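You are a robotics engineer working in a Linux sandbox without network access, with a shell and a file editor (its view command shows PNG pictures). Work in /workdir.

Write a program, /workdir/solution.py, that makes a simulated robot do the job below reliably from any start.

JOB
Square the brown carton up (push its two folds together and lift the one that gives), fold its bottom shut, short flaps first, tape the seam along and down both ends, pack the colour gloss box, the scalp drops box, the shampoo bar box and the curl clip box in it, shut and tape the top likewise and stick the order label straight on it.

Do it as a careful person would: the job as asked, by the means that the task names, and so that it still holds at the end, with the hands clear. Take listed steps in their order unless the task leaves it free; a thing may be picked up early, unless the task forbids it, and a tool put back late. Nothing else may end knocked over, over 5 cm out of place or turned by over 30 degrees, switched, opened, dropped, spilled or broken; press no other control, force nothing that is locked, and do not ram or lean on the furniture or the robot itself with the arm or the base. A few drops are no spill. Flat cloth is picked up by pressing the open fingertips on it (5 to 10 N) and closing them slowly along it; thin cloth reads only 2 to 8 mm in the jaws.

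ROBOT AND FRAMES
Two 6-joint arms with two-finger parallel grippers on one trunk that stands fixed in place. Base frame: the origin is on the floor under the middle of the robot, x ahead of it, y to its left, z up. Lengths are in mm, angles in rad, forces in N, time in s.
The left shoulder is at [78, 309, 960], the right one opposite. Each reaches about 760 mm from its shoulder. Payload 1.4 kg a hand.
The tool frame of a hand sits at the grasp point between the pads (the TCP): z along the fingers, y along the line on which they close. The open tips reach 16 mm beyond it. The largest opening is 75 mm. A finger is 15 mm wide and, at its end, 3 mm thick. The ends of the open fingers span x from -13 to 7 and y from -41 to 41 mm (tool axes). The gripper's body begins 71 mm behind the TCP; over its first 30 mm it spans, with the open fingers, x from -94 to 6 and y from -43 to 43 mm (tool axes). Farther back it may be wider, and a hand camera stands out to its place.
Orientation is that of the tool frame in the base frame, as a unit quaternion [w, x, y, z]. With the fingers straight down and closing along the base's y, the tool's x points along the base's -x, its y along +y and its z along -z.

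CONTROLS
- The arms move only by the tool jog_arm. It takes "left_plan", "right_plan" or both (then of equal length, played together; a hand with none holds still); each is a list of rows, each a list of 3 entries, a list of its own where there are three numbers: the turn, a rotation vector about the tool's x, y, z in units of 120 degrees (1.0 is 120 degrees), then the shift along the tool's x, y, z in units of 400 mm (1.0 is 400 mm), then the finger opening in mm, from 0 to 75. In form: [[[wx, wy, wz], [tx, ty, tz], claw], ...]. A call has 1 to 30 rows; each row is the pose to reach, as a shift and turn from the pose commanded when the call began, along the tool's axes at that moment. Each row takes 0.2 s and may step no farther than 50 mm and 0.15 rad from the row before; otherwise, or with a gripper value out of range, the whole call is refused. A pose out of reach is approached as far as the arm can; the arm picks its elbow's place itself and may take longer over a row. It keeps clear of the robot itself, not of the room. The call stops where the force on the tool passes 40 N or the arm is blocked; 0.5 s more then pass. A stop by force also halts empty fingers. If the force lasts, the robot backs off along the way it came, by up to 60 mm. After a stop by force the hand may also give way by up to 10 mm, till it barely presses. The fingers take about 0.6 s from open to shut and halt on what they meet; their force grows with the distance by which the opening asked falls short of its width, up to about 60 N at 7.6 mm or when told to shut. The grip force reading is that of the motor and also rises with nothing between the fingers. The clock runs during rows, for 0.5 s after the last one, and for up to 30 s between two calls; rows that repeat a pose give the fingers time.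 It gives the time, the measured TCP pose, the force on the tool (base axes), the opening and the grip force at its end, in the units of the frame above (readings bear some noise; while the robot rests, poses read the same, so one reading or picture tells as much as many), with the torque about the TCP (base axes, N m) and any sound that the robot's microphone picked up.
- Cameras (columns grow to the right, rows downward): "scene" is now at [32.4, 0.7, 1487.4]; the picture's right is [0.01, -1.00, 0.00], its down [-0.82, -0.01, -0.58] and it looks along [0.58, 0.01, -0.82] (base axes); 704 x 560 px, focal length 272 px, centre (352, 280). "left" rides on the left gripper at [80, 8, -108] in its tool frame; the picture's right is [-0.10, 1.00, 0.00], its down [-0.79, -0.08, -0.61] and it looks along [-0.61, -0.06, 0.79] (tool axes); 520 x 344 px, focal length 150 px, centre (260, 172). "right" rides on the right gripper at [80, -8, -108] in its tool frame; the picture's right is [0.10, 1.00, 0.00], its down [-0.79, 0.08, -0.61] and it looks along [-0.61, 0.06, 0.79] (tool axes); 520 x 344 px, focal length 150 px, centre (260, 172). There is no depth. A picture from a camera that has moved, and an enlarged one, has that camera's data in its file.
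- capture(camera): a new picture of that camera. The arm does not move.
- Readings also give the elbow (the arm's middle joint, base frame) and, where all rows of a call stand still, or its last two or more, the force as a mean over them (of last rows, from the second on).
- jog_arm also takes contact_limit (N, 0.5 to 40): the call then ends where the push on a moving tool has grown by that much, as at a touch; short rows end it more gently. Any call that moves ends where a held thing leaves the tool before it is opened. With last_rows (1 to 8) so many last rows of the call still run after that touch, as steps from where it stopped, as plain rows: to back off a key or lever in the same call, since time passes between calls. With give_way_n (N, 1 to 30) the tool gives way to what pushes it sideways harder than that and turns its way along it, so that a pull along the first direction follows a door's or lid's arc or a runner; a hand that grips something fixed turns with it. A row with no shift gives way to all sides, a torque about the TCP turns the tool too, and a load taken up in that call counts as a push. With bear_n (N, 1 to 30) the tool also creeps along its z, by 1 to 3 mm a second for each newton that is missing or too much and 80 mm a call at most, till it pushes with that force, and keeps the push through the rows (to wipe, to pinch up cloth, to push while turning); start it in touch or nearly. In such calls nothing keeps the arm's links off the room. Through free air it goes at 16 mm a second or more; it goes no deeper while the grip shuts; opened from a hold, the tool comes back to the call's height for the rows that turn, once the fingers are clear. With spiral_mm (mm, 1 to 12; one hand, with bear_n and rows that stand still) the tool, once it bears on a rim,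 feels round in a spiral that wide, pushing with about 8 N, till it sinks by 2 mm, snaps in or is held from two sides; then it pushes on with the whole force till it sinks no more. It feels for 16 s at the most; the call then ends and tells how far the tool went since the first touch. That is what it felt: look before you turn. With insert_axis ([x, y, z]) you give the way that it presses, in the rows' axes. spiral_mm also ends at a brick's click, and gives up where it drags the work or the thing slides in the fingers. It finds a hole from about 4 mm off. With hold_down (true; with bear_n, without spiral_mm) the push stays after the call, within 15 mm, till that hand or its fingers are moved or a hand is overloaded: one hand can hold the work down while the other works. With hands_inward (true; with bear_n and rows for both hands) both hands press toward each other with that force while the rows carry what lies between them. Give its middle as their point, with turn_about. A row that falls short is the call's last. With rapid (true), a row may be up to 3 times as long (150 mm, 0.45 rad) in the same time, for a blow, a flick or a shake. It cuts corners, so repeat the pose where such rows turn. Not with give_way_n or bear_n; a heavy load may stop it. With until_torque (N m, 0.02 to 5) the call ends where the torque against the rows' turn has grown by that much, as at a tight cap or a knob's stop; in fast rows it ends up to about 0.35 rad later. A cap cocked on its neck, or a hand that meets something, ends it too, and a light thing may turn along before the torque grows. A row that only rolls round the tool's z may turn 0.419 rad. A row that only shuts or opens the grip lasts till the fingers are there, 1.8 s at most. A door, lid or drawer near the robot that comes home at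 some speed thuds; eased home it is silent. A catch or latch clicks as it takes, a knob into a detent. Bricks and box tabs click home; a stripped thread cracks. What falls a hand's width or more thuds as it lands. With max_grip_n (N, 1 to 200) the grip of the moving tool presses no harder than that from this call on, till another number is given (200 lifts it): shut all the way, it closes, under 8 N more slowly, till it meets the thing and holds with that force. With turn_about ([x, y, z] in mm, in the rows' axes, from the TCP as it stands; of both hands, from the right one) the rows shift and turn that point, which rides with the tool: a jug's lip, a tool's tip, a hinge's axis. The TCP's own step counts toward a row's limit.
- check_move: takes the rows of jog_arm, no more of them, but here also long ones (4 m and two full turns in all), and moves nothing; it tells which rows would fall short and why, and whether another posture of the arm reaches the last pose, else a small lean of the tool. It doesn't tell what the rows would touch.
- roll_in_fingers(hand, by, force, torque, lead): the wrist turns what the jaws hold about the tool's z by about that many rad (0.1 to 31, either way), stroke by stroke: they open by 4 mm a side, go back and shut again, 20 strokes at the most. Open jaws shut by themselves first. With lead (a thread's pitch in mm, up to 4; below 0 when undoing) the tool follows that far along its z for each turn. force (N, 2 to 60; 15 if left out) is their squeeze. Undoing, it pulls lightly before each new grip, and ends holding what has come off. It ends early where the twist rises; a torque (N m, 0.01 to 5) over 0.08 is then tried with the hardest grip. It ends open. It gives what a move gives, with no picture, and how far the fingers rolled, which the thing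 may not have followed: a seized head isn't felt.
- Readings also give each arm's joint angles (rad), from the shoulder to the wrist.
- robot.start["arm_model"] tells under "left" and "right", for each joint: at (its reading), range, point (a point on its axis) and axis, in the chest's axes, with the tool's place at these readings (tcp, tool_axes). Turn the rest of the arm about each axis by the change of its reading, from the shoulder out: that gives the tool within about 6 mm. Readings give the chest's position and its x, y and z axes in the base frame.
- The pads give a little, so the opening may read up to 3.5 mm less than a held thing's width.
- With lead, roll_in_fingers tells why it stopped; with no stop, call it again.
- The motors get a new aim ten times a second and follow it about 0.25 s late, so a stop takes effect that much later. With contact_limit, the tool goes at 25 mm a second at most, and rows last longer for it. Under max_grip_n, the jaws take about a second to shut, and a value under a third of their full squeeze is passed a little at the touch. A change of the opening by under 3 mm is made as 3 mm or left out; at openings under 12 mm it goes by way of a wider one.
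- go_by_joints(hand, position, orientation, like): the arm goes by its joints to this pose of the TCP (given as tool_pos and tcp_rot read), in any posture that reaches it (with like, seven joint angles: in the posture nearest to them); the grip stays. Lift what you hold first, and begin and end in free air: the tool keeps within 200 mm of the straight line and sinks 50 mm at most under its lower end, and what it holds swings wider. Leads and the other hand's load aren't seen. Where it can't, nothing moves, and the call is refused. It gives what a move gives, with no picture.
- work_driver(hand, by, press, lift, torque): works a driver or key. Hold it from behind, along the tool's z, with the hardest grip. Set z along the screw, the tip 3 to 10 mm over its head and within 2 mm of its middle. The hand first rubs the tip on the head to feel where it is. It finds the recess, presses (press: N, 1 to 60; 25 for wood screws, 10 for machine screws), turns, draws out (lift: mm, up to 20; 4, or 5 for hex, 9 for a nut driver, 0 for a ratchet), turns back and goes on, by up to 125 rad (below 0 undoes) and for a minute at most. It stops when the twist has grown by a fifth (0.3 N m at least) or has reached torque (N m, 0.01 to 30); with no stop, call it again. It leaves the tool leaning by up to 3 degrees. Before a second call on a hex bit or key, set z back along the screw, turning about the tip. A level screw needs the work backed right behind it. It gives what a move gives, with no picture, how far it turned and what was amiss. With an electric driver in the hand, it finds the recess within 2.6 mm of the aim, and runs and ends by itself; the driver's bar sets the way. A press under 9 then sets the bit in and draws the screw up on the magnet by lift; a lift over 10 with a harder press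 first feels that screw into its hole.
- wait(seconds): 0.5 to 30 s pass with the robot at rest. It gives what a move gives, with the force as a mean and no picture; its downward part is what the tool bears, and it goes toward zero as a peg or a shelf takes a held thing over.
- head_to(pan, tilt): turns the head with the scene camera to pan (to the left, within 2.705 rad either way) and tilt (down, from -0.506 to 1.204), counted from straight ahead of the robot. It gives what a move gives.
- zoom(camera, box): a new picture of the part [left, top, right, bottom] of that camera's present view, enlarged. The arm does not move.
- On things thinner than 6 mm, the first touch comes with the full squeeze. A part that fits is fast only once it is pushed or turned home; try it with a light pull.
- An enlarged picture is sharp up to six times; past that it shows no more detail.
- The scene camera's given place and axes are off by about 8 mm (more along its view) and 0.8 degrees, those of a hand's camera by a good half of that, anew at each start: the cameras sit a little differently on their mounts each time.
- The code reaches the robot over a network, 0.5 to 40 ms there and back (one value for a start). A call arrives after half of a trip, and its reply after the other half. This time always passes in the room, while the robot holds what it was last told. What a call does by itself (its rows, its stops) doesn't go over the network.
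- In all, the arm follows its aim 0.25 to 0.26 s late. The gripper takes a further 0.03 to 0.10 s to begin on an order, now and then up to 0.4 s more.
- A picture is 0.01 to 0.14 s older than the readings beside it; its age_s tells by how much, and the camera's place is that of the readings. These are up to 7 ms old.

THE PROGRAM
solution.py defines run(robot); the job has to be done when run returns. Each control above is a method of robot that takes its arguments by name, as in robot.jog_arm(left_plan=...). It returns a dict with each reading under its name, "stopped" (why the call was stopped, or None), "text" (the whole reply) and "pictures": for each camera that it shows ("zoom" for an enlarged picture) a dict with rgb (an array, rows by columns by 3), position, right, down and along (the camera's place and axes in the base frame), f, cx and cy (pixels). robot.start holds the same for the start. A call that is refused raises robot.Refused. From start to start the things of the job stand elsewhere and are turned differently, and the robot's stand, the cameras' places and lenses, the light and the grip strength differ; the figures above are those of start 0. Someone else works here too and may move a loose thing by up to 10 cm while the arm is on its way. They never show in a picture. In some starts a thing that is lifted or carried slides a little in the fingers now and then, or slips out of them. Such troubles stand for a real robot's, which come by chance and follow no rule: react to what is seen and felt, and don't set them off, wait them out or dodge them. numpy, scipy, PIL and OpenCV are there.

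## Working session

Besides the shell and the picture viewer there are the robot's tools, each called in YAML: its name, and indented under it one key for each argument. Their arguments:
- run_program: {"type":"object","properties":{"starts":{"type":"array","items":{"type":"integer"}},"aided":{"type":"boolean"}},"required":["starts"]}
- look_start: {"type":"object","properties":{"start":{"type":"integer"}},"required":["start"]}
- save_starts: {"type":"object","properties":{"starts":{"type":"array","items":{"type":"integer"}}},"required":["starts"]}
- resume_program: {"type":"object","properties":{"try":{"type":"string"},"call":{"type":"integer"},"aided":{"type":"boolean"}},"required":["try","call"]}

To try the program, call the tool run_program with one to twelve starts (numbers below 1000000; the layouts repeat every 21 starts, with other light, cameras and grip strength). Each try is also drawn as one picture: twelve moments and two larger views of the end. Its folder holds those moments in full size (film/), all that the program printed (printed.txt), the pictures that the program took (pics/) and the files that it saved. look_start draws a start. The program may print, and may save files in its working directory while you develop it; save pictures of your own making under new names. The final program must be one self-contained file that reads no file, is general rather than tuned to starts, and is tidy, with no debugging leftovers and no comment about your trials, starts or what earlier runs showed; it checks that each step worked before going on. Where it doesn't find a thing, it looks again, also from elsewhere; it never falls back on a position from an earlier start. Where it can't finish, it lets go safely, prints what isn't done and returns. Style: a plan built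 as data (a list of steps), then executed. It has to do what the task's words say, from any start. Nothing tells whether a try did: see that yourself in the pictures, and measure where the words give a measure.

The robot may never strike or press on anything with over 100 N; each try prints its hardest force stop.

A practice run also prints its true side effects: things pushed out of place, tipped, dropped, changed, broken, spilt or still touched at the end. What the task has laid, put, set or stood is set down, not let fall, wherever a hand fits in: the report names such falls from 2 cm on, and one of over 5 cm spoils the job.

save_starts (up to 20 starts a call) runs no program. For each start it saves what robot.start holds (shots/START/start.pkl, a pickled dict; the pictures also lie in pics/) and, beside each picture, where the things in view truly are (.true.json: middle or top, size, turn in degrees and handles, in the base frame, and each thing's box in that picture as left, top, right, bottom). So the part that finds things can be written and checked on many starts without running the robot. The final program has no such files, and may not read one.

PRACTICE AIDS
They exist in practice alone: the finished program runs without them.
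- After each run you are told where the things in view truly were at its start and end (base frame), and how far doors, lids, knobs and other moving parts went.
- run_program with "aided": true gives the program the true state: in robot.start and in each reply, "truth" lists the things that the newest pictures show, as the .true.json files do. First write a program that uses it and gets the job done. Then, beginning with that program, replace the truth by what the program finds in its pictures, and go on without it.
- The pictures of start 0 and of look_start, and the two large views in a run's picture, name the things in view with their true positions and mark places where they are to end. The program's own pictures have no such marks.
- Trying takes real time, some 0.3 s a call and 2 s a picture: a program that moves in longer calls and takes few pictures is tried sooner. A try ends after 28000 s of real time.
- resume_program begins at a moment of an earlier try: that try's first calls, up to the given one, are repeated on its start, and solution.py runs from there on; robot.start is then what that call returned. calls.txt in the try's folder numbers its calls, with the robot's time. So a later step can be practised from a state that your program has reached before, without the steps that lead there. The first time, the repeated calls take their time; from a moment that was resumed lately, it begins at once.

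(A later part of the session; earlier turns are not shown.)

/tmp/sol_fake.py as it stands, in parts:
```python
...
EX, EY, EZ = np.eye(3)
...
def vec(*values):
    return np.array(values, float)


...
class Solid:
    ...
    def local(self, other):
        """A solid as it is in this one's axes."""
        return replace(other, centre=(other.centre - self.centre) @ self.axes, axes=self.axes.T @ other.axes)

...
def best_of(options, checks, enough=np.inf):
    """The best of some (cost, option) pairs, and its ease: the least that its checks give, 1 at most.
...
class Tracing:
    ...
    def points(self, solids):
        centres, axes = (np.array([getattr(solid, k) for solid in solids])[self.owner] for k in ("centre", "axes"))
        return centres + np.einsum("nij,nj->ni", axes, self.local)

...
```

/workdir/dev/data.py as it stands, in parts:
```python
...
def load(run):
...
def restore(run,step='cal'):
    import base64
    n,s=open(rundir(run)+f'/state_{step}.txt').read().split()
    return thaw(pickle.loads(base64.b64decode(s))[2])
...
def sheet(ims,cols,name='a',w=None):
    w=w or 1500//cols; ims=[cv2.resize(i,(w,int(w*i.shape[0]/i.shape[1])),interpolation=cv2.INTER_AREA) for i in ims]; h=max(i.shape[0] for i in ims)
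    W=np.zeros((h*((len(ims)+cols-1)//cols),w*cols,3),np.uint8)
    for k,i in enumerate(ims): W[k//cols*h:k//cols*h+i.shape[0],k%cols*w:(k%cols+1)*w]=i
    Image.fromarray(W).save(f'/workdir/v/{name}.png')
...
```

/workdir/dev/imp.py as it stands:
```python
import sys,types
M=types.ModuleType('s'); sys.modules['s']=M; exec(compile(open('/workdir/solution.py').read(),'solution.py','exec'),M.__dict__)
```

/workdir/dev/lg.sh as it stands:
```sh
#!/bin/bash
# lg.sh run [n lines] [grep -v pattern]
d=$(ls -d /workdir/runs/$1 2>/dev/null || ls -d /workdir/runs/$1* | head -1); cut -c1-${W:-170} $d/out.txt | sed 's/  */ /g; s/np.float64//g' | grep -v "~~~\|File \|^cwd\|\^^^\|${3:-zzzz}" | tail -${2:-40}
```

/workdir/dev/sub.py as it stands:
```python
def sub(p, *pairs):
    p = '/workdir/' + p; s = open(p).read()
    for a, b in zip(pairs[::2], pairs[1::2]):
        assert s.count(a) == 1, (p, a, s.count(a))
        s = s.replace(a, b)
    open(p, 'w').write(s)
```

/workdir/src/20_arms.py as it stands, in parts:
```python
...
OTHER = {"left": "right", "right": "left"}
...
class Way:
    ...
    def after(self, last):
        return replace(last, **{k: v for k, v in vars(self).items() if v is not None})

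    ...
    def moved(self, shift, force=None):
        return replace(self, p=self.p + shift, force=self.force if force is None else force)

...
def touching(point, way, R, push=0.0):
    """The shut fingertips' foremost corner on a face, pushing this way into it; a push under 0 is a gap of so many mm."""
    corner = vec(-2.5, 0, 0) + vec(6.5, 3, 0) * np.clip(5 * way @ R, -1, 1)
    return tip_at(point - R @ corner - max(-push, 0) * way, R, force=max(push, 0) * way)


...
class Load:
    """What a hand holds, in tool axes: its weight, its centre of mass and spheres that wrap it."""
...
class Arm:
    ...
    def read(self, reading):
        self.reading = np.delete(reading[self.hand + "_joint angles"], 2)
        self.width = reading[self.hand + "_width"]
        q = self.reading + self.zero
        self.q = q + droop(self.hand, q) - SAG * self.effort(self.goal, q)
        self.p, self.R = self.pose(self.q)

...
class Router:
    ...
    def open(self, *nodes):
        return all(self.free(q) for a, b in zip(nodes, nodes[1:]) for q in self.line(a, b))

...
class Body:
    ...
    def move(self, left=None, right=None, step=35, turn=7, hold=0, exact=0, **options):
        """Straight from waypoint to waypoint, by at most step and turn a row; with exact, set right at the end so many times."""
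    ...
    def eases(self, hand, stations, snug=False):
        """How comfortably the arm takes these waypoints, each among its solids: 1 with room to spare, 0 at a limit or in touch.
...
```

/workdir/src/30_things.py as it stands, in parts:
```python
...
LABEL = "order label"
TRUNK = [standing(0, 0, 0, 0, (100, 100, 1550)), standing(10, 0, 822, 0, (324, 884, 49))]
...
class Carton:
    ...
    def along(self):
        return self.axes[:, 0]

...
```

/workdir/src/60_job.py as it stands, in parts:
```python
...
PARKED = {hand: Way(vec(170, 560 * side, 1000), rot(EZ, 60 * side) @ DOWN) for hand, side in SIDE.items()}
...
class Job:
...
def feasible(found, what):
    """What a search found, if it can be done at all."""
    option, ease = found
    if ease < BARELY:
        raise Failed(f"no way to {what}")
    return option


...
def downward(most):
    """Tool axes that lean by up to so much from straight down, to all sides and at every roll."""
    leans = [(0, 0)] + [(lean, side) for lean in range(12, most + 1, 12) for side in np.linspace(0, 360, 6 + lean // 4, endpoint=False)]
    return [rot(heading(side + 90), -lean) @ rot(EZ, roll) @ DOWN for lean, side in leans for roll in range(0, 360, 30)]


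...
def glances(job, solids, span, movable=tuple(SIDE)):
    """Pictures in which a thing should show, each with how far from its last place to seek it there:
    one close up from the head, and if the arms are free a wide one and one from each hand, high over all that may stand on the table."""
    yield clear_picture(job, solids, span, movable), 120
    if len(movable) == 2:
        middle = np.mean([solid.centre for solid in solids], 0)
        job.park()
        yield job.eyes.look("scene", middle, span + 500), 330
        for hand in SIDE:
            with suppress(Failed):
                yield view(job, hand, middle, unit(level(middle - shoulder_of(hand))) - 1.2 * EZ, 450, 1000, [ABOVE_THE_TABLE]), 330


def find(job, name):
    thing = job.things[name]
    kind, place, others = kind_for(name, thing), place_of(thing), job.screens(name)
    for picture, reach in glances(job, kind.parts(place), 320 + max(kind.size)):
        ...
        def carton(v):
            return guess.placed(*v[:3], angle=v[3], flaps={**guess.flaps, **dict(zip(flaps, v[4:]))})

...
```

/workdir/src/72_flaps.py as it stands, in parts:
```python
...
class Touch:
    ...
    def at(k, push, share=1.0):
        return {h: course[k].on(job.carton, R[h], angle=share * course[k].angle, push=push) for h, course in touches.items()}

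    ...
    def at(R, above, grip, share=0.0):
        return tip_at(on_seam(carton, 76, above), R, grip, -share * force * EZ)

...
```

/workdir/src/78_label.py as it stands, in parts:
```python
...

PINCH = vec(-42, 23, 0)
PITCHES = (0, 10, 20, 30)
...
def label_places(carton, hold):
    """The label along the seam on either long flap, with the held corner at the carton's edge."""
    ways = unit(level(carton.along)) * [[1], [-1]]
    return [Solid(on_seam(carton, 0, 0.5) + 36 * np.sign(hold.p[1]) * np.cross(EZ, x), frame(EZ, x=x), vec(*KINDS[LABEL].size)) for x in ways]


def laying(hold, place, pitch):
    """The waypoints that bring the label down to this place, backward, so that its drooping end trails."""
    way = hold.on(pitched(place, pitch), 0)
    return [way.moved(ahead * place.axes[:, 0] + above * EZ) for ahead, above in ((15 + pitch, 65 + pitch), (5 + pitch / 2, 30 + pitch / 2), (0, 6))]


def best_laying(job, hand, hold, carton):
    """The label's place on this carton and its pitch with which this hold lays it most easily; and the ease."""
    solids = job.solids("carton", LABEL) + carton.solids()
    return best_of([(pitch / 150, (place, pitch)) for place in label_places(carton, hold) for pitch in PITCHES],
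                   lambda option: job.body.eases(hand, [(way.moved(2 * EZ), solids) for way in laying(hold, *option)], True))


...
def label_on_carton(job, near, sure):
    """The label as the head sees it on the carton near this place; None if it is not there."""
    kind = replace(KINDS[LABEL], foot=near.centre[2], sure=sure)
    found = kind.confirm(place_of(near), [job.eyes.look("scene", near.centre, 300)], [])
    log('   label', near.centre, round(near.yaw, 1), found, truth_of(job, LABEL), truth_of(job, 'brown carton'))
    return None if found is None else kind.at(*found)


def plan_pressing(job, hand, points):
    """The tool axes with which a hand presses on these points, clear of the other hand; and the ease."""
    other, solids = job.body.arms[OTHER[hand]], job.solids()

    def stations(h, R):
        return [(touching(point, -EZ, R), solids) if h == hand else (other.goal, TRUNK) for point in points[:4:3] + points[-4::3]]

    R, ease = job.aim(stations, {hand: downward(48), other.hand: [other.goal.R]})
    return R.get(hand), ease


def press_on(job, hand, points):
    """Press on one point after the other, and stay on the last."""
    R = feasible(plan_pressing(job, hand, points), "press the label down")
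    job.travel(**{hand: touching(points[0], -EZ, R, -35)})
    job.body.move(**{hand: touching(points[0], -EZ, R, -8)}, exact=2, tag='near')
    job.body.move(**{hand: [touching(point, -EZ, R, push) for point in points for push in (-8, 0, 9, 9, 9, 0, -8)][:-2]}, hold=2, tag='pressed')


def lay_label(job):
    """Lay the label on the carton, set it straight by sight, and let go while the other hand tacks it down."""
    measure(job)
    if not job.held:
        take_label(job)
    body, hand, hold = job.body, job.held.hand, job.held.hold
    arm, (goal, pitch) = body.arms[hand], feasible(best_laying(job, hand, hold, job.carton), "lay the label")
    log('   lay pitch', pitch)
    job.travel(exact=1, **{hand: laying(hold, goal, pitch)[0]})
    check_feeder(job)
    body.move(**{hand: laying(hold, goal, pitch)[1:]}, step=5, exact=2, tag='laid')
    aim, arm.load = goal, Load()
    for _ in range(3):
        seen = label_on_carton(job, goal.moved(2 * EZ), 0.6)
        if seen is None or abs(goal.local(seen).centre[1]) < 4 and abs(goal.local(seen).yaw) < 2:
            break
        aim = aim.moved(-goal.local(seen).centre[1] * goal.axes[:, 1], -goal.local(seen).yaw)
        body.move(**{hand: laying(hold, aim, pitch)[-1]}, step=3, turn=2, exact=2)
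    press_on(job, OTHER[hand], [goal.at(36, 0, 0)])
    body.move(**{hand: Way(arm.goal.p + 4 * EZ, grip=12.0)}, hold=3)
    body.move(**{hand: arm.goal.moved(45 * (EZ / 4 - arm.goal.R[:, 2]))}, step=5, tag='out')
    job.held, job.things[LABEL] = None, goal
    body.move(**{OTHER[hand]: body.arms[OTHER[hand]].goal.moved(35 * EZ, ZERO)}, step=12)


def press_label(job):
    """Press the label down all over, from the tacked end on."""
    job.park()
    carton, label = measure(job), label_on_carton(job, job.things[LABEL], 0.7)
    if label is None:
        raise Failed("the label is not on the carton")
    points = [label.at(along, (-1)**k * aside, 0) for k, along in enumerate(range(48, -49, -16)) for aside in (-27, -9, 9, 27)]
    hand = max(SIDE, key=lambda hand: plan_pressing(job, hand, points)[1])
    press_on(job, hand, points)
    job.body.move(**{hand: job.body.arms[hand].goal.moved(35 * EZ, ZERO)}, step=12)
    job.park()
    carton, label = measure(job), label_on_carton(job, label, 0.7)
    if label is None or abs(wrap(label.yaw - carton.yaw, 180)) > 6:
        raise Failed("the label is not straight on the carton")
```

```bash
cd /workdir; for k in 46 47 48 49 50 51 53 54 56; do echo "-- $k"; grep -A400 "^LABEL" runs/096_start$k/out.txt | grep "^LABEL\|lay pitch\|^aim\|  label\|confirm\|laid #" | cut -c1-190 | grep -v '??' | head -12; done; grep -h "^LABEL\|lay pitch" /tmp/fake/*/out.txt
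```

```text
-- 46
LABEL right 1.0 slant -15 cam 75 pitch 0
   lay pitch 30
   confirm [574.8 141.5   7.7] 0.07
  laid #1133 t=2214.0 r tip=[ 374.  -201.3  848.8] e=[-2.5  3.9  3. ] re=[0.8 1.3 0.1] w=0.0
   confirm [ 383.8 -151.5  106. ] 1.09
   label [ 390.7 -158.6  842. ] 105.5 [ 383.8 -151.5  106. ] ([395.0, -147.0, 849.0], 16.0, 0) ([511.0, -125.0, 790.0], -74.0, 90)
   confirm [ 387.7 -151.6  105.3] 1.1
   label [ 390.7 -158.6  842. ] 105.5 [ 387.7 -151.6  105.3] ([399.0, -147.0, 849.0], 15.0, 0) ([515.0, -127.0, 790.0], -75.0, 90)
aim 1.0 [('l', 1.0, [0.21, -0.0, -0.98], [0.85, 0.5, 0.18]), ('r', 1.0, [0.03, 0.87, -0.48], [-0.99, -0.03, -0.13])]
   confirm [ 390.9 -154.5  105.5] 1.53
   label [ 390.7 -158.6  840. ] 105.5 [ 390.9 -154.5  105.5] ([401.0, -151.0, 841.0], 16.0, 0) ([517.0, -128.0, 790.0], -74.0, 90)
aim 0.64 [('l', 0.74, [0.2, -0.35, -0.91], [0.87, 0.5, -0.0]), ('r', 0.64, [-0.0, 0.0, -1.0], [-0.5, 0.87, -0.0])]
-- 47
LABEL left 1.0 slant -45 cam -135 pitch 10
aim 1.0 [('l', 1.0, [0.35, -0.2, -0.91], [-0.83, -0.52, -0.2]), ('r', 1.0, [0.0, 0.41, -0.91], [-0.5, 0.79, 0.35])]
aim 1.0 [('l', 1.0, [0.35, -0.2, -0.91], [-0.83, -0.52, -0.2]), ('r', 1.0, [0.0, 0.41, -0.91], [-0.5, 0.79, 0.35])]
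   lay pitch 10
   confirm [678.1  33.3   0.5] 0.01
  laid #1297 t=2516.3 l tip=[434.1 -90.6 847.5] e=[ 0.2 -1.6  1.1] re=[-0.1 -0.5  0. ] w=0.0
   confirm [ 446.2 -142.9  -48.5] 1.24
   label [ 448.6 -135.5  842. ] -47.1 [ 446.2 -142.9  -48.5] ([456.0, -141.0, 844.0], -138.0, 1) ([487.0, -104.0, 790.0], -47.0, 90)
   confirm [ 447.8 -138.6  -47.7] 1.25
   label [ 448.6 -135.5  842. ] -47.1 [ 447.8 -138.6  -47.7] ([457.0, -137.0, 844.0], -137.0, 1) ([488.0, -99.0, 790.0], -46.0, 90)
aim 1.0 [('r', 1.0, [0.0, 0.0, -1.0], [-1.0, 0.0, 0.0]), ('l', 1.0, [-0.02, -0.99, -0.12], [-0.99, 0.0, 0.12])]
   confirm [ 447.7 -134.5  -47.1] 1.55
-- 48
LABEL left 1.0 slant 0 cam -90 pitch 10
   lay pitch 30
   confirm [702.4  78.  -32.8] 0.0
  laid #1248 t=2413.1 l tip=[473.1 -94.9 849. ] e=[ 0.5 -3.2  2.8] re=[-0.6 -0.8 -0.4] w=0.0
   confirm [ 458.6 -140.4  -75.8] 1.12
   label [ 463.9 -137.2  842. ] -75.4 [ 458.6 -140.4  -75.8] ([470.0, -145.0, 849.0], -165.0, 0) ([513.0, -123.0, 790.0], -75.0, 90)
   confirm [ 464.9 -135.   -75.3] 1.11
   label [ 463.9 -137.2  842. ] -75.4 [ 464.9 -135.   -75.3] ([477.0, -139.0, 849.0], -165.0, 0) ([519.0, -118.0, 790.0], -74.0, 90)
aim 1.0 [('r', 1.0, [0.0, 0.0, -1.0], [-1.0, 0.0, 0.0]), ('l', 1.0, [0.22, -0.84, -0.5], [-0.97, -0.26, -0.0])]
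   confirm [ 466.3 -135.5  -75.2] 1.62
   label [ 463.9 -137.2  840. ] -75.4 [ 466.3 -135.5  -75.2] ([476.0, -137.0, 841.0], -165.0, 0) ([519.0, -117.0, 790.0], -74.0, 90)
aim 0.52 [('l', 0.66, [0.18, -0.56, -0.81], [0.88, 0.46, -0.12]), ('r', 0.52, [0.0, -0.0, -1.0], [-0.5, 0.87, 0.0])]
-- 49
LABEL left 1.0 slant 0 cam -90 pitch 20
   lay pitch 30
   confirm [632.3 118.9 -20.3] 0.01
  laid #1163 t=2245.9 l tip=[481.7 -99.  850.7] e=[ 0.3 -2.1  4.5] re=[-0.7 -0.5 -0.5] w=0.3
   confirm [ 470.9 -142.7  -78.8] 1.13
   label [ 469.7 -141.8  842. ] -79.1 [ 470.9 -142.7  -78.8] ([462.0, -140.0, 849.0], -168.0, 0) ([498.0, -124.0, 790.0], -78.0, 90)
aim 1.0 [('r', 1.0, [0.0, 0.0, -1.0], [-1.0, 0.0, 0.0]), ('l', 1.0, [0.16, -0.85, -0.5], [-0.98, -0.19, 0.0])]
   confirm [ 472.2 -142.9  -78.7] 1.61
   label [ 469.7 -141.8  840. ] -79.1 [ 472.2 -142.9  -78.7] ([461.0, -137.0, 841.0], -168.0, 0) ([499.0, -123.0, 790.0], -78.0, 90)
aim 0.32 [('l', 0.62, [0.18, -0.56, -0.81], [0.88, 0.46, -0.12]), ('r', 0.32, [0.0, -0.0, -1.0], [-0.5, 0.87, 0.0])]
aim 0.25 [('r', 1.0, [0.0, 0.0, -1.0], [0.5, -0.87, 0.0]), ('l', 0.25, [-0.0, 0.0, -1.0], [-0.5, -0.87, 0.0])]
aim 0.32 [('l', 0.62, [0.18, -0.56, -0.81], [0.88, 0.46, -0.12]), ('r', 0.32, [0.0, -0.0, -1.0], [-0.5, 0.87, 0.0])]
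-- 50
LABEL left 1.0 slant 0 cam -90 pitch 20
   lay pitch 30
   confirm [712.7 130.1 -10.1] 0.0
  laid #1175 t=2255.3 l tip=[489.  -81.9 849.8] e=[-1.2 -2.   3.6] re=[-0.6  0.  -0.7] w=0.0
   confirm [ 473.6 -124.9  -77.5] 1.03
   label [ 481.  -125.3  842. ] -76.3 [ 473.6 -124.9  -77.5] ([475.0, -134.0, 849.0], -167.0, 0) ([518.0, -113.0, 790.0], -77.0, 90)
   confirm [ 475.2 -125.   -77.2] 1.05
   label [ 481.  -125.3  842. ] -76.3 [ 475.2 -125.   -77.2] ([477.0, -134.0, 849.0], -167.0, 0) ([519.0, -113.0, 790.0], -76.0, 90)
   confirm [ 485.7 -122.5  -75.6] 1.03
   label [ 481.  -125.3  842. ] -76.3 [ 485.7 -122.5  -75.6] ([487.0, -132.0, 849.0], -165.0, 0) ([529.0, -109.0, 790.0], -75.0, 90)
aim 1.0 [('r', 1.0, [0.0, 0.0, -1.0], [-0.5, 0.87, 0.0]), ('l', 1.0, [0.23, -0.84, -0.5], [-0.97, -0.26, -0.0])]
   confirm [ 486.2 -121.2  -74.5] 1.56
-- 51
LABEL left 1.0 slant 0 cam 90 pitch 10
aim 1.0 [('l', 1.0, [-0.0, -0.41, -0.91], [-1.0, 0.0, 0.0]), ('r', 1.0, [0.0, 0.41, -0.91], [-1.0, 0.0, -0.0])]
aim 1.0 [('l', 1.0, [-0.0, -0.41, -0.91], [-1.0, 0.0, 0.0]), ('r', 1.0, [0.0, 0.41, -0.91], [-1.0, 0.0, -0.0])]
   lay pitch 20
   confirm [702.2  97.2  -0.5] 0.67
  laid #1250 t=2371.8 l tip=[469.2 -77.8 850.2] e=[-1.  -2.8  4. ] re=[-0.5 -0.9 -0.5] w=0.0
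   confirm [ 465.2 -126.4  -65.7] 1.22
   label [ 463.4 -123.8  842. ] -66.1 [ 465.2 -126.4  -65.7] ([476.0, -127.0, 846.0], -155.0, 0) ([509.0, -103.0, 790.0], -65.0, 90)
aim 0.95 [('r', 1.0, [0.0, 0.0, -1.0], [-1.0, 0.0, 0.0]), ('l', 0.95, [0.38, -0.86, -0.34], [0.91, 0.41, 0.0])]
   confirm [ 466.2 -126.5  -65.2] 1.62
   label [ 463.4 -123.8  840. ] -66.1 [ 466.2 -126.5  -65.2] ([475.0, -125.0, 841.0], -154.0, 0) ([509.0, -102.0, 790.0], -65.0, 90)
aim 0.59 [('l', 0.71, [0.39, -0.44, -0.81], [0.84, 0.53, 0.12]), ('r', 0.59, [-0.0, -0.0, -1.0], [-0.5, 0.87, 0.0])]
-- 53
LABEL right 1.0 slant -15 cam -105 pitch 10
aim 1.0 [('l', 1.0, [0.2, -0.35, -0.91], [-0.98, -0.04, -0.2]), ('r', 1.0, [0.13, 0.73, -0.67], [-0.99, 0.06, -0.13])]
aim 1.0 [('l', 1.0, [0.2, -0.35, -0.91], [-0.98, -0.04, -0.2]), ('r', 1.0, [0.13, 0.73, -0.67], [-0.99, 0.06, -0.13])]
aim 1.0 [('l', 1.0, [-0.0, -0.41, -0.91], [-0.87, -0.46, 0.2]), ('r', 1.0, [0.35, 0.2, -0.91], [-0.79, -0.46, -0.41])]
aim 1.0 [('l', 1.0, [-0.0, -0.41, -0.91], [-0.87, -0.46, 0.2]), ('r', 1.0, [0.35, 0.2, -0.91], [-0.79, -0.46, -0.41])]
   lay pitch 30
   confirm [587.3  26.1  -0.2] 0.0
  laid #1262 t=2496.6 r tip=[414.7 -76.7 850.6] e=[ 2.7 -1.7  3.9] re=[-1.1 -0.4  0.2] w=0.0
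   confirm [ 445.5 -107.3  -35.1] 0.32
   label [ 439.7 -113.   842. ] -28.6 None ([443.0, -114.0, 849.0], -119.0, 0) ([452.0, -71.0, 790.0], -28.0, 90)
aim -1.4 [('l', 0.99, [-0.13, -0.73, -0.67], [0.83, 0.29, -0.48]), ('r', 1.0, [0.61, -0.63, -0.48], [-0.66, -0.74, 0.13])]
-- 54
LABEL left 1.0 slant -15 cam -105 pitch 20
   lay pitch 30
   confirm [591.   77.6  -1.2] 0.02
  laid #1305 t=2523.1 l tip=[465.9 -92.  848.2] e=[-1.3 -1.8  1.7] re=[-0.4 -0.2 -0.4] w=0.0
   confirm [ 458.9 -133.3  -73.3] 1.08
   label [ 460.1 -136.8  842. ] -73.4 [ 458.9 -133.3  -73.3] ([458.0, -133.0, 849.0], -163.0, 0) ([496.0, -111.0, 790.0], -73.0, 90)
aim 1.0 [('r', 1.0, [0.0, 0.0, -1.0], [-1.0, 0.0, 0.0]), ('l', 1.0, [-0.01, -0.88, -0.48], [-0.99, -0.06, 0.13])]
   confirm [ 459.8 -134.   -73.4] 1.57
   label [ 460.1 -136.8  840. ] -73.4 [ 459.8 -134.   -73.4] ([457.0, -131.0, 841.0], -163.0, 0) ([496.0, -111.0, 790.0], -73.0, 90)
aim 0.59 [('l', 0.81, [0.18, -0.56, -0.81], [0.88, 0.46, -0.12]), ('r', 0.59, [0.0, -0.0, -1.0], [-0.5, 0.87, 0.0])]
aim 0.14 [('r', 1.0, [0.0, 0.0, -1.0], [-0.5, -0.87, 0.0]), ('l', 0.14, [-0.0, -0.0, -1.0], [-0.5, -0.87, -0.0])]
aim 0.59 [('l', 0.81, [0.18, -0.56, -0.81], [0.88, 0.46, -0.12]), ('r', 0.59, [0.0, -0.0, -1.0], [-0.5, 0.87, 0.0])]
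-- 56
LABEL left 1.0 slant 0 cam -90 pitch 20
   lay pitch 30
   confirm [703.9 119.   -4.1] 0.0
  laid #1280 t=2449.6 l tip=[490.9 -98.5 851.2] e=[ 1.2 -1.5  5. ] re=[-0.5 -0.6 -0.2] w=0.2
   confirm [ 480.  -142.4  -79.8] 1.11
   label [ 477.2 -141.7  842. ] -80.2 [ 480.  -142.4  -79.8] ([493.0, -143.0, 849.0], -169.0, 0) ([531.0, -126.0, 790.0], -79.0, 90)
aim 1.0 [('r', 1.0, [0.0, 0.0, -1.0], [-1.0, 0.0, 0.0]), ('l', 1.0, [0.15, -0.85, -0.5], [-0.99, -0.17, 0.0])]
   confirm [ 481.2 -142.5  -79.5] 1.63
   label [ 477.2 -141.7  840. ] -80.2 [ 481.2 -142.5  -79.5] ([493.0, -140.0, 840.0], -169.0, 0) ([531.0, -126.0, 790.0], -79.0, 90)
aim 0.71 [('l', 0.77, [0.39, -0.44, -0.81], [-0.54, -0.82, 0.18]), ('r', 0.71, [-0.0, 0.0, -1.0], [-0.5, 0.87, -0.0])]
aim 0.47 [('r', 1.0, [0.0, 0.0, -1.0], [0.5, -0.87, 0.0]), ('l', 0.47, [-0.0, 0.0, -1.0], [-0.5, -0.87, -0.0])]
aim 0.71 [('l', 0.77, [0.39, -0.44, -0.81], [-0.54, -0.82, 0.18]), ('r', 0.71, [-0.0, 0.0, -1.0], [-0.5, 0.87, -0.0])]
LABEL left -1.0 slant 15 cam 105 pitch 10
   lay pitch 30
LABEL left 1.0 slant -45 cam -135 pitch 20
   lay pitch 10
LABEL right 1.0 slant -15 cam -105 pitch 10
   lay pitch 30
LABEL left 1.0 slant 0 cam -90 pitch 20
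   lay pitch 30
LABEL left 1.0 slant -15 cam -105 pitch 30
   lay pitch 30
LABEL left 1.0 slant 0 cam -90 pitch 20
   lay pitch 30
LABEL left 1.0 slant -30 cam 60 pitch 10
   lay pitch 30
LABEL left 1.0 slant -15 cam -105 pitch 20
   lay pitch 30
LABEL left -1.0 slant 30 cam 120 pitch 10
   lay pitch 30
LABEL left 1.0 slant -15 cam -105 pitch 10
   lay pitch 30
LABEL right 1.0 slant -15 cam -105 pitch 10
   lay pitch 30
LABEL right 1.0 slant -15 cam 75 pitch 0
   lay pitch 30
LABEL left 1.0 slant -15 cam -105 pitch 20
   lay pitch 30
LABEL left 1.0 slant 0 cam -90 pitch 20
   lay pitch 30
LABEL right 1.0 slant -15 cam 75 pitch 0
   lay pitch 30
LABEL left 1.0 slant -45 cam -135 pitch 10
   lay pitch 20
LABEL left 1.0 slant 0 cam -90 pitch 10
   lay pitch 30
LABEL left -1.0 slant 30 cam 120 pitch 10
   lay pitch 30
LABEL left -1.0 slant 15 cam 105 pitch 10
   lay pitch 30
LABEL left 1.0 slant 0 cam -90 pitch 20
   lay pitch 30
```

```bash
cd /workdir; cat > /tmp/e1.py <<'EOF'
exec(open('/workdir/dev/sub.py').read())
sub('src/78_label.py','''def best_laying(job, hand, hold, carton):
    """The label's place on this carton and its pitch with which this hold lays it most easily; and the ease."""
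    solids = job.solids("carton", LABEL) + carton.solids()
    return best_of([(pitch / 150, (place, pitch)) for place in label_places(carton, hold) for pitch in PITCHES],
                   lambda option: job.body.eases(hand, [(way.moved(2 * EZ), solids) for way in laying(hold, *option)], True))
''','''def plan_pressing(job, hand, points, beside, solids, lean=48):
    """The tool axes with which a hand presses on these points, clear of the other hand at this waypoint; and the ease."""
    def stations(h, R):
        return [(touching(point, -EZ, R, 9), solids) if h == hand else (beside, TRUNK) for point in points[:4:3] + points[-4::3]]

    R, ease = job.aim(stations, {hand: downward(lean), OTHER[hand]: [beside.R]})
    return R.get(hand), ease


def best_laying(job, hand, hold, carton):
    """The label's place on this carton and its pitch with which this hold lays it most easily, for the other hand to tack it; and the ease."""
    solids = job.solids("carton", LABEL) + carton.solids()

    def checks(option):
        ways = laying(hold, *option)
        yield from job.body.eases(hand, [(way.moved(2 * EZ), solids) for way in ways], True)
        yield plan_pressing(job, OTHER[hand], [option[0].at(*TACK)], ways[-1], solids, 12)[1]

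    return best_of([(pitch / 150, (place, pitch)) for place in label_places(carton, hold) for pitch in PITCHES], checks)
''',
'''def plan_pressing(job, hand, points):
    """The tool axes with which a hand presses on these points, clear of the other hand; and the ease."""
    other, solids = job.body.arms[OTHER[hand]], job.solids()

    def stations(h, R):
        return [(touching(point, -EZ, R), solids) if h == hand else (other.goal, TRUNK) for point in points[:4:3] + points[-4::3]]

    R, ease = job.aim(stations, {hand: downward(48), other.hand: [other.goal.R]})
    return R.get(hand), ease


''','',
'R = feasible(plan_pressing(job, hand, points), "press the label down")','R = feasible(plan_pressing(job, hand, points, job.body.arms[OTHER[hand]].goal, job.solids()), "press the label down")',
'plan_pressing(job, hand, points)[1])','plan_pressing(job, hand, points, PARKED[OTHER[hand]].after(job.body.arms[OTHER[hand]].goal), job.solids())[1])',
'PINCH = vec(-42, 23, 0)','PINCH, TACK = vec(-42, 23, 0), vec(36, 0, 0)',
'''def lay_label(job):
    """Lay the label on the carton, set it straight by sight, and let go while the other hand tacks it down."""
''','''def straighten(job, goal, pitch):
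    """Shift and turn the hand that holds the label over the carton till the label shows where it should be."""
    aim = goal
    for _ in range(3):
        seen = label_on_carton(job, goal.moved(2 * EZ), 0.6)
        if seen is None or abs(goal.local(seen).centre[1]) < 4 and abs(goal.local(seen).yaw) < 2:
            return
        aim = aim.moved(-goal.local(seen).centre[1] * goal.axes[:, 1], -goal.local(seen).yaw)
        job.body.move(**{job.held.hand: laying(job.held.hold, aim, pitch)[-1]}, step=3, turn=2, exact=2)


def lay_label(job):
    """Lay the label on the carton and let go while the other hand tacks it down. Once it touches, it must not be lifted: the carton would come along."""
''',
'''    body.move(**{hand: laying(hold, goal, pitch)[1:]}, step=5, exact=2, tag='laid')
    aim, arm.load = goal, Load()
    for _ in range(3):
        seen = label_on_carton(job, goal.moved(2 * EZ), 0.6)
        if seen is None or abs(goal.local(seen).centre[1]) < 4 and abs(goal.local(seen).yaw) < 2:
            break
        aim = aim.moved(-goal.local(seen).centre[1] * goal.axes[:, 1], -goal.local(seen).yaw)
        body.move(**{hand: laying(hold, aim, pitch)[-1]}, step=3, turn=2, exact=2)
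    press_on(job, OTHER[hand], [goal.at(36, 0, 0)])
''','''    with suppress(Failed):
        body.move(**{hand: laying(hold, goal, pitch)[1:]}, step=5, exact=2, tag='laid')
        arm.load = Load()
        straighten(job, goal, pitch)
        press_on(job, OTHER[hand], [goal.at(*TACK)])
    job.held, job.things[LABEL] = None, goal
''',
'''    job.held, job.things[LABEL] = None, goal
    body.move(**{OTHER[hand]: body''','''    body.move(**{OTHER[hand]: body''')
sub('src/78_label.py','PARKED[OTHER[hand]].after(job.body.arms[OTHER[hand]].goal)','job.body.arms[OTHER[hand]].goal')
EOF
python3 /tmp/e1.py; sed -n '/^def lay_label/,/^def press_label/p' src/78_label.py;  W=200 dev/lg.sh 096_start55 45 "trace" | tail -45
```

```text
def lay_label(job):
    """Lay the label on the carton and let go while the other hand tacks it down. Once it touches, it must not be lifted: the carton would come along."""
    measure(job)
    if not job.held:
        take_label(job)
    body, hand, hold = job.body, job.held.hand, job.held.hold
    arm, (goal, pitch) = body.arms[hand], feasible(best_laying(job, hand, hold, job.carton), "lay the label")
    log('   lay pitch', pitch)
    job.travel(exact=1, **{hand: laying(hold, goal, pitch)[0]})
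    check_feeder(job)
    with suppress(Failed):
        body.move(**{hand: laying(hold, goal, pitch)[1:]}, step=5, exact=2, tag='laid')
        arm.load = Load()
        straighten(job, goal, pitch)
        press_on(job, OTHER[hand], [goal.at(*TACK)])
    job.held, job.things[LABEL] = None, goal
    body.move(**{hand: Way(arm.goal.p + 4 * EZ, grip=12.0)}, hold=3)
    body.move(**{hand: arm.goal.moved(45 * (EZ / 4 - arm.goal.R[:, 2]))}, step=5, tag='out')
    body.move(**{OTHER[hand]: body.arms[OTHER[hand]].goal.moved(35 * EZ, ZERO)}, step=12)


def press_label(job):
 true ([498.0, -420.0, 947.0], 96.0, 93) est [ 487.8 -418.6 942.8] was [ 490.2 -418.4 943.5]
 near #632 t=1217.2 r tip=[ 507.3 -403. 988.2] e=[ 0.4 0.6 -0.8] re=[0.5 0.1 0.1] w=21.7
 roll #633 t=1218.8 r tip=[ 504.6 -396.9 992. ] e=[-0.4 -2.8 3. ] re=[-1.3 -0.8 -0.2] w=22.0
 roll #634 t=1223.1 r tip=[ 503.4 -393.4 1045.1] e=[-1.6 0.5 4. ] re=[-0.5 -1. 0.2] w=22.0
 roll #637 t=1231.7 r tip=[ 486.8 -304.4 1112.9] e=[-0.4 0.4 -0.2] re=[0.1 0.1 0.1] w=22.0
 roll #638 t=1233.4 r tip=[ 484. -304.5 1100.5] e=[-3. 0.2 -2.4] re=[0.5 1.2 0. ] w=21.7
 roll #639 t=1238.9 r tip=[ 458.6 -165.9 1112.3] e=[-1.8 5.1 -2.3] re=[0.9 0.7 0.9] w=21.7
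 roll #644 t=1252.7 r tip=[ 439.4 -60.8 1110.9] e=[-0.6 7.2 -1.1] re=[2.1 0.3 1.3] w=21.7
 reseat [-0. 0. -3.1] [ 0.3 -1.6 -0.2] 0.74
 true ([437.0, -639.0, 826.0], 19.0, 1) est [ 428.3 -643. 824.8] was [ 429.4 -642.8 823.3]
 lower #654 t=1271.3 r tip=[ 395.7 -672.8 799.5] e=[ 0.6 0.5 -0.7] re=[-0.1 -0.2 0.1] w=21.7
 lower #655 t=1273.2 r tip=[ 394.7 -672.4 750.3] e=[-0.3 0.9 -0.9] re=[ 0. -0.1 -0.1] w=21.7
 set #656 t=1274.6 r tip=[ 394.2 -673.4 746.7] e=[-0.7 -0.1 1.6] re=[-0.1 0.3 -0.1] w=21.7
 free #659 t=1278.7 r tip=[ 395.2 -670.3 769.7] e=[ 0.2 2.9 -0.5] re=[0.3 0.1 0.3] w=61.9
 seen #664 [ 435.2 -144.9 864. ] psi=-79.0 ang=88.6 fb=90 rb=90 bb=90 lb=90 s=[0.43, 0.43, 0.38] moved=[-0.9 -2. ] -0.3
 TRUE #664 [ 448.3 -145.9 864. ] psi=-79.2 ang=89.4 up=[0. 0.] n=3
 tape [0.42, 0.44, 0.43, 0.44, 0.44, 0.43, 0.44, 0.43, 0.43, 0.43, 0.43, 0.43, 0.43]
 tape [0.41, 0.38, 0.39, 0.4, 0.4]
== tape2 done #669 t=1293.8 cpu=13.2
 seen #670 [ 435.2 -144.9 864. ] psi=-79.0 ang=88.6 fb=90 rb=90 bb=90 lb=90 s=[0.43, 0.43] moved=[0. 0.] 0.0
 TRUE #670 [ 448.4 -146. 864. ] psi=-79.2 ang=89.4 lb=90 fb=90 bb=90 rb=90 up=[ 0. -0.] n=10
aim -1.01 [('l', (-0.01), [0.67, -0.67, -0.31], [0.63, 0.74, -0.25]), ('r', (0.3), [0.0, 0.41, -0.91], [-0.87, 0.46, 0.2])]
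aim 0.7 [('l', (0.7), [0.72, -0.49, -0.5], [-0.69, -0.62, -0.38]), ('r', (0.76), [0.18, 0.56, -0.81], [-0.98, 0.06, -0.18])]
aim 1.0 [('l', 1.0, [-0.2, -0.35, -0.91], [-0.46, -0.79, 0.41]), ('r', 1.0, [0.2, 0.35, -0.91], [-0.98, 0.04, -0.2])]
aim 1.0 [('l', 1.0, [-0.2, -0.35, -0.91], [-0.46, -0.79, 0.41]), ('r', 1.0, [0.2, 0.35, -0.91], [-0.98, 0.04, -0.2])]
 near #676 t=1309.2 l tip=[412.8 -20.9 881.1] e=[-1.4 0.6 -3.2] re=[ 0.2 0.4 -0. ] w=0.0
 near #676 t=1309.2 r tip=[ 457.4 -266.7 879.4] e=[-1.7 -0. -6.3] re=[ 0.3 0.8 -0.2] w=0.0
 ?? near #676 r e=[-1.7 -0. -6.3] p=[ 454.4 -272.4 894.1] q=[-0.06, 0.49, 1.59, 0.88, 1.19, -0.02] dq=[ 0.1 -0.7 -0.6 0.5 0.2 -0.1] cmd=[ 0. 1.4 0.3 -0.8 -0.9 -0.8] apart=210 trunk=163
 seen #681 [ 373.3 -143.9 864. ] psi=-81.0 ang=90.0 fb=90 rb=90 bb=90 lb=90 s=[0.4, 0.4] moved=[3.3 6.1] -1.0
 TRUE #681 [ 386.7 -146.5 864. ] psi=-80.9 ang=89.4 lb=90 rb=90 bb=90 fb=90 up=[0. 0.] n=11
aim 0.78 [('l', (0.78), [0.72, -0.49, -0.5], [-0.69, -0.62, -0.38]), ('r', 1.0, [0.37, 0.64, -0.67], [-0.92, 0.14, -0.37])]
 near #687 t=1327.1 l tip=[415. -10.8 889.6] e=[-0.3 0.5 -1.5] re=[0.3 0.2 0.1] w=0.0
 near #687 t=1327.1 r tip=[ 454.4 -256.6 892.4] e=[-0.1 -0.1 0.8] re=[ 0. -0. -0.] w=0.0
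 unseen [0.18, 0.22, 0.17, 0.23, 0.28, 0.36, 0.18, 0.39, 0.39, 0.17, 0.38, 0.41]
 TRUE #707 [ 555.5 -126.7 856.8] psi=-78.1 ang=89.4 bb=90 lb=90 up=[ 2.3 -22. ] n=11
MISHAP upright the carton is not as it should be # 707
 unseen [0.18, 0.21, 0.23, 0.29, 0.17, 0.37, 0.16, 0.29]
 TRUE #730 [ 555.5 -126.7 856.8] psi=-78.1 ang=89.4 bb=90 lb=90 up=[ 2.3 -22. ] n=11
MISHAP upright the carton is not as it should be # 730
 unseen [0.18, 0.21, 0.23, 0.28, 0.19, 0.36, 0.17, 0.39]
 TRUE #753 [ 555.5 -126.7 856.8] psi=-78.1 ang=89.4 bb=90 lb=90 up=[ 2.3 -22. ] n=11
MISHAP upright the carton is not as it should be # 753
 unseen [0.18, 0.23, 0.23, 0.29, 0.18, 0.36, 0.23, 0.4]
 TRUE #776 [ 555.5 -126.7 856.8] psi=-78.1 ang=89.4 bb=90 lb=90 up=[ 2.3 -22. ] n=11
MISHAP upright the carton is not as it should be # 776
```

```bash
cd /workdir; cat dev/last.sh; ls runs/096_start55/pics | tail -40 | head -20; python3 - <<'EOF'
exec(open('/workdir/dev/data.py').read())
D=load('096_start55'); D=[d for d in D if 680<=d['n']<=707]
for d in D: print(d['n'],d['name'],d['cam'])
sheet([d['shot']['rgb'] for d in D if d['call']=='zoom'][:6],3,'a',500)
job=restore('096_start55','tape2')
for n,t in job.things.items(): print(n,t.centre.round(),round(t.yaw),t.size)
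EOF
```

```text
#!/bin/bash
# usage: last.sh ncols scale [first count] ; montage of zooms of last run
d=$(ls -d /workdir/runs/*/ | tail -1); [ -n "$RUN" ] && d=/workdir/runs/$RUN/
python3 - "$d" "$@" <<'PY'
import sys,glob,os
from PIL import Image, ImageDraw
d=sys.argv[1]; n=int(sys.argv[2]); s=float(sys.argv[3])
fs=sorted(glob.glob(d+'pics/*zoom.png'))
if len(sys.argv)>4:
    a=int(sys.argv[4]); fs=fs[a:]
    if len(sys.argv)>5: fs=fs[:int(sys.argv[5])]
w=int(704*s); h=max(int(w*Image.open(f).height/Image.open(f).width) for f in fs)
W=Image.new('RGB',(w*n,h*((len(fs)+n-1)//n)))
for j,f in enumerate(fs):
    im=Image.open(f).convert("RGB"); im=im.rotate(180) if im.width==520 and os.environ.get("FLIP") else im; im=im.resize((w,int(im.height*w/im.width)),Image.LANCZOS); ImageDraw.Draw(im).text((3,3),f.split('/')[-1][:-9],fill=(0,255,255))
    W.paste(im,(w*(j%n),h*(j//n)))
W.save('/workdir/v/a.png'); print(d,len(fs))
PY
722_zoom.json
722_zoom.png
726_zoom.json
726_zoom.png
727_zoom.json
727_zoom.png
738_zoom.json
738_zoom.png
752_zoom.json
752_zoom.png
756_zoom.json
756_zoom.png
760_zoom.json
760_zoom.png
765_zoom.json
765_zoom.png
775_zoom.json
775_zoom.png
779_zoom.json
779_zoom.png
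681 738_zoom scene
694 752_zoom scene
698 756_zoom scene
702 760_zoom left
707 765_zoom right
table [ 571. -322.  728.] 0 [ 700. 1200.   25.]
leaflet [ 759. -376.  872.] -8 [193. 420. 265.]
order label [589.  41. 815.] -3 [114.   76.    0.8]
colour gloss box [354. 146. 758.] -5 [ 36. 125.  36.]
label feeder [615.  40. 778.] -3 [118. 120.  75.]
scalp drops box [467. 233. 758.] 80 [ 36. 100.  36.]
curl clip box [583. 182. 752.] 98 [45. 65. 25.]
shampoo bar box [443. 160. 755.] -90 [50. 70. 30.]
tape gun [ 430. -644.  768.] 20 [307. 125.  58.]
```

View /workdir/v/a.png

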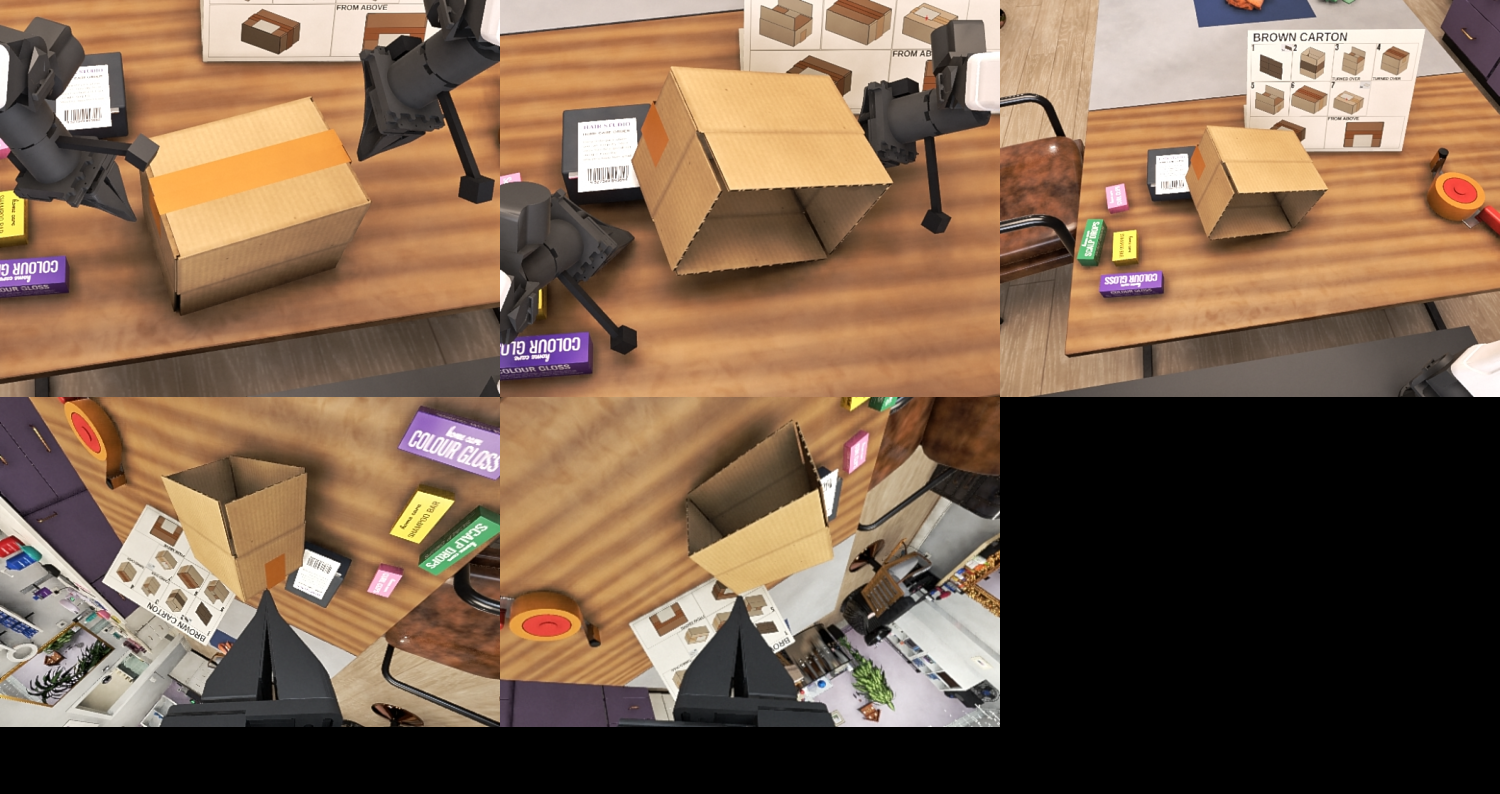

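```bash
cd /workdir; for k in 45 46 47 48 49 50 51 53 54 56; do echo "-- $k"; sed -n '/== tape2 done/,/== upright done/p' runs/096_start$k/out.txt | grep "seen #" | sed 's/fb=.*s=/s=/' | cut -c1-150 | tail -n +2; done
```

```text
-- 45
  seen #582 [ 571.  -117.3  818.5] psi=-78.1 ang=90.6 s=[0.63, 0.62, 0.41] moved=[1.6 1. ] -0.8
  seen #583 [ 571.1 -117.3  818.5] psi=-78.2 ang=90.6 s=[0.63, 0.63] moved=[0. 0.] -0.0
  seen #593 [ 410.5 -145.9  818.5] psi=-92.4 ang=90.2 s=[0.7, 0.71] moved=[7.9 4.1] -2.4
  seen #605 [ 489.2 -149.6  789.8] psi=-91.4 ang=90.2 s=[0.6, 0.6, 0.45] moved=[ 7.5 -0.8] 1.0
  seen #606 [ 488.  -149.8  789.8] psi=-91.6 ang=90.2 s=[0.59, 0.59] moved=[-1.2 -0.2] -0.3
-- 46
  seen #578 [ 304.5 -189.1  864. ] psi=-91.6 ang=87.6 s=[0.51, 0.51] moved=[1.9 0.9] -1.6
  seen #591 [ 443.4 -194.4  818.4] psi=-91.4 ang=87.6 s=[0.61, 0.62, 0.31] moved=[10.3 -1.7] 0.2
  seen #592 [ 443.5 -194.4  818.4] psi=-91.5 ang=87.6 s=[0.61, 0.62] moved=[ 0.  -0.1] -0.1
  seen #603 [ 381.  -145.7  818.4] psi=-78.3 ang=87.0 s=[0.59, 0.6] moved=[11.   4.3] 1.7
  seen #616 [ 452.3 -135.7  789.8] psi=-76.6 ang=87.0 s=[0.48, 0.48, 0.36] moved=[ 1.4 -4.4] 1.7
  seen #617 [ 452.3 -135.7  789.8] psi=-76.6 ang=87.0 s=[0.48, 0.48] moved=[ 0. -0.] 0.0
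-- 47
  seen #677 [ 551.8 -114.3  818.5] psi=-74.0 ang=88.1 s=[0.59, 0.59, 0.32] moved=[-2.2 -1.3] -0.4
  seen #678 [ 551.8 -114.3  818.5] psi=-74.0 ang=88.1 s=[0.59, 0.59] moved=[0. 0.] 0.0
  seen #690 [ 405.  -148.2  818.4] psi=-90.6 ang=87.7 s=[0.63, 0.63] moved=[3.1 1.8] -0.6
  seen #703 [ 485.8 -149.1  789.8] psi=-93.6 ang=87.7 s=[0.55, 0.55, 0.39] moved=[ 9.5 -0.1] -3.0
  seen #704 [ 485.8 -148.7  789.8] psi=-93.4 ang=87.7 s=[0.54, 0.54] moved=[-0.   0.4] 0.3
-- 48
  seen #695 [ 553.8 -106.1  818.5] psi=-72.5 ang=89.6 s=[0.57, 0.57, 0.36] moved=[-0.6  0.6] 0.6
  seen #696 [ 553.8 -106.1  818.5] psi=-72.5 ang=89.6 s=[0.57, 0.57] moved=[0. 0.] 0.0
  seen #708 [ 409.6 -146.7  818.5] psi=-89.4 ang=88.0 s=[0.63, 0.64] moved=[7.8 3.3] 0.6
  seen #721 [ 482.8 -145.8  789.8] psi=-89.2 ang=88.0 s=[0.54, 0.53, 0.36] moved=[2.  0.2] 0.2
  seen #722 [ 482.7 -145.7  789.8] psi=-89.3 ang=88.0 s=[0.54, 0.54] moved=[-0.2  0.1] -0.0
-- 49
  seen #598 [ 371.1 -149.   864. ] psi=-80.6 ang=91.7 s=[0.41, 0.41] moved=[1.1 1. ] -0.6
  seen #611 [ 501.  -128.7  818.5] psi=-81.8 ang=91.7 s=[0.51, 0.52, 0.35] moved=[ 3.  -0.8] -1.2
  seen #612 [ 501.  -128.7  818.5] psi=-81.8 ang=91.7 s=[0.52, 0.52] moved=[0. 0.] 0.0
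  seen #623 [ 380.1 -148.1  818.5] psi=-89.8 ang=91.4 s=[0.58, 0.6] moved=[10.1  1.9] 0.2
  seen #636 [ 463.3 -148.1  789.8] psi=-91.4 ang=91.4 s=[0.54, 0.55, 0.36] moved=[12.  -0.3] -1.6
  seen #637 [ 463.3 -148.1  789.8] psi=-91.4 ang=91.4 s=[0.55, 0.55] moved=[0. 0.] 0.0
-- 50
  seen #619 [557.  -95.2 818.4] psi=-70.7 ang=87.4 s=[0.54, 0.55, 0.32] moved=[-4.6 -0.8] 0.5
  seen #620 [557.  -95.2 818.4] psi=-70.7 ang=87.4 s=[0.55, 0.55] moved=[0. 0.] 0.0
  seen #632 [ 418.9 -136.1  818.4] psi=-89.7 ang=87.4 s=[0.64, 0.64] moved=[5.  3.9] 0.3
  seen #645 [ 496.5 -134.7  789.8] psi=-89.4 ang=87.4 s=[0.55, 0.55, 0.42] moved=[6.3 1.1] 0.3
  seen #646 [ 496.7 -134.6  789.8] psi=-89.5 ang=87.4 s=[0.56, 0.56] moved=[0.2 0.1] -0.1
-- 51
  seen #626 [557.6 -98.1 818.5] psi=-73.9 ang=91.7 s=[0.54, 0.53, 0.42] moved=[-1.9  2. ] -0.1
  seen #627 [557.6 -99.4 818.5] psi=-74.3 ang=91.7 s=[0.54, 0.54] moved=[ 0.1 -1.3] -0.4
  seen #638 [ 414.4 -137.   818.5] psi=-80.1 ang=91.0 s=[0.55, 0.55] moved=[9.3 3. ] -0.1
  seen #651 [ 485.7 -123.8  789.8] psi=-80.9 ang=91.0 s=[0.54, 0.54, 0.38] moved=[1.  0.9] -0.9
  seen #652 [ 485.6 -123.8  789.8] psi=-81.0 ang=91.0 s=[0.54, 0.54] moved=[-0. -0.] -0.1
-- 53
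  seen #661 [ 316.5 -184.8  864. ] psi=-81.6 ang=86.5 s=[0.42, 0.42] moved=[7.2 5.2] -1.6
  seen #674 [ 441.8 -163.3  818.4] psi=-81.8 ang=86.5 s=[0.56, 0.57, 0.29] moved=[-1.9  2.7] -0.2
  seen #675 [ 441.7 -162.7  818.4] psi=-81.8 ang=86.5 s=[0.57, 0.57] moved=[-0.2  0.7] 0.0
  seen #686 [ 378.4 -143.7  818.4] psi=-78.2 ang=87.0 s=[0.58, 0.59] moved=[8.4 6.3] 1.8
  seen #698 [ 449.6 -131.   789.8] psi=-77.0 ang=87.0 s=[0.53, 0.53, 0.35] moved=[ 1.4 -1.9] 1.2
  seen #699 [ 449.6 -131.   789.8] psi=-77.0 ang=87.0 s=[0.53, 0.53] moved=[0. 0.] 0.0
-- 54
  seen #740 [ 377.7 -187.6  864. ] psi=-82.3 ang=88.2 s=[0.45, 0.44] moved=[7.7 2.4] -2.3
  seen #752 [ 502.4 -173.8  818.5] psi=-81.6 ang=88.2 s=[0.56, 0.57, 0.31] moved=[-2.9 -3.3] 0.8
  seen #753 [ 502.4 -173.8  818.5] psi=-81.6 ang=88.2 s=[0.56, 0.56] moved=[0. 0.] 0.0
  seen #764 [ 380.9 -145.3  818.4] psi=-77.7 ang=87.7 s=[0.62, 0.62] moved=[10.9  4.7] 2.3
  seen #777 [ 451.6 -133.7  789.8] psi=-75.8 ang=87.7 s=[0.51, 0.51, 0.38] moved=[ 1.1 -3.6] 1.8
  seen #778 [ 451.6 -133.8  789.8] psi=-75.8 ang=87.7 s=[0.51, 0.52] moved=[ 0.  -0.1] 0.0
-- 56
  seen #686 [ 551.9 -117.8  818.5] psi=-80.1 ang=89.5 s=[0.55, 0.55, 0.34] moved=[ 2.2 -1.7] 0.6
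  seen #687 [ 551.9 -117.8  818.5] psi=-80.1 ang=89.5 s=[0.55, 0.55] moved=[0. 0.] 0.0
  seen #698 [ 417.2 -145.   818.5] psi=-89.9 ang=89.5 s=[0.62, 0.61] moved=[16.  5.] 0.1
  seen #709 [ 407.9 -145.4  818.5] psi=-89.7 ang=89.4 s=[0.6, 0.6] moved=[6.7 4.6] 0.3
  seen #722 [ 511.6 -147.   789.8] psi=-87.7 ang=89.4 s=[0.25, 0.53, 0.29] moved=[32.4 -2. ] 2.0
  seen #723 [ 511.7 -147.1  789.8] psi=-87.6 ang=89.4 s=[0.53, 0.53] moved=[ 0.1 -0.1] 0.1
```

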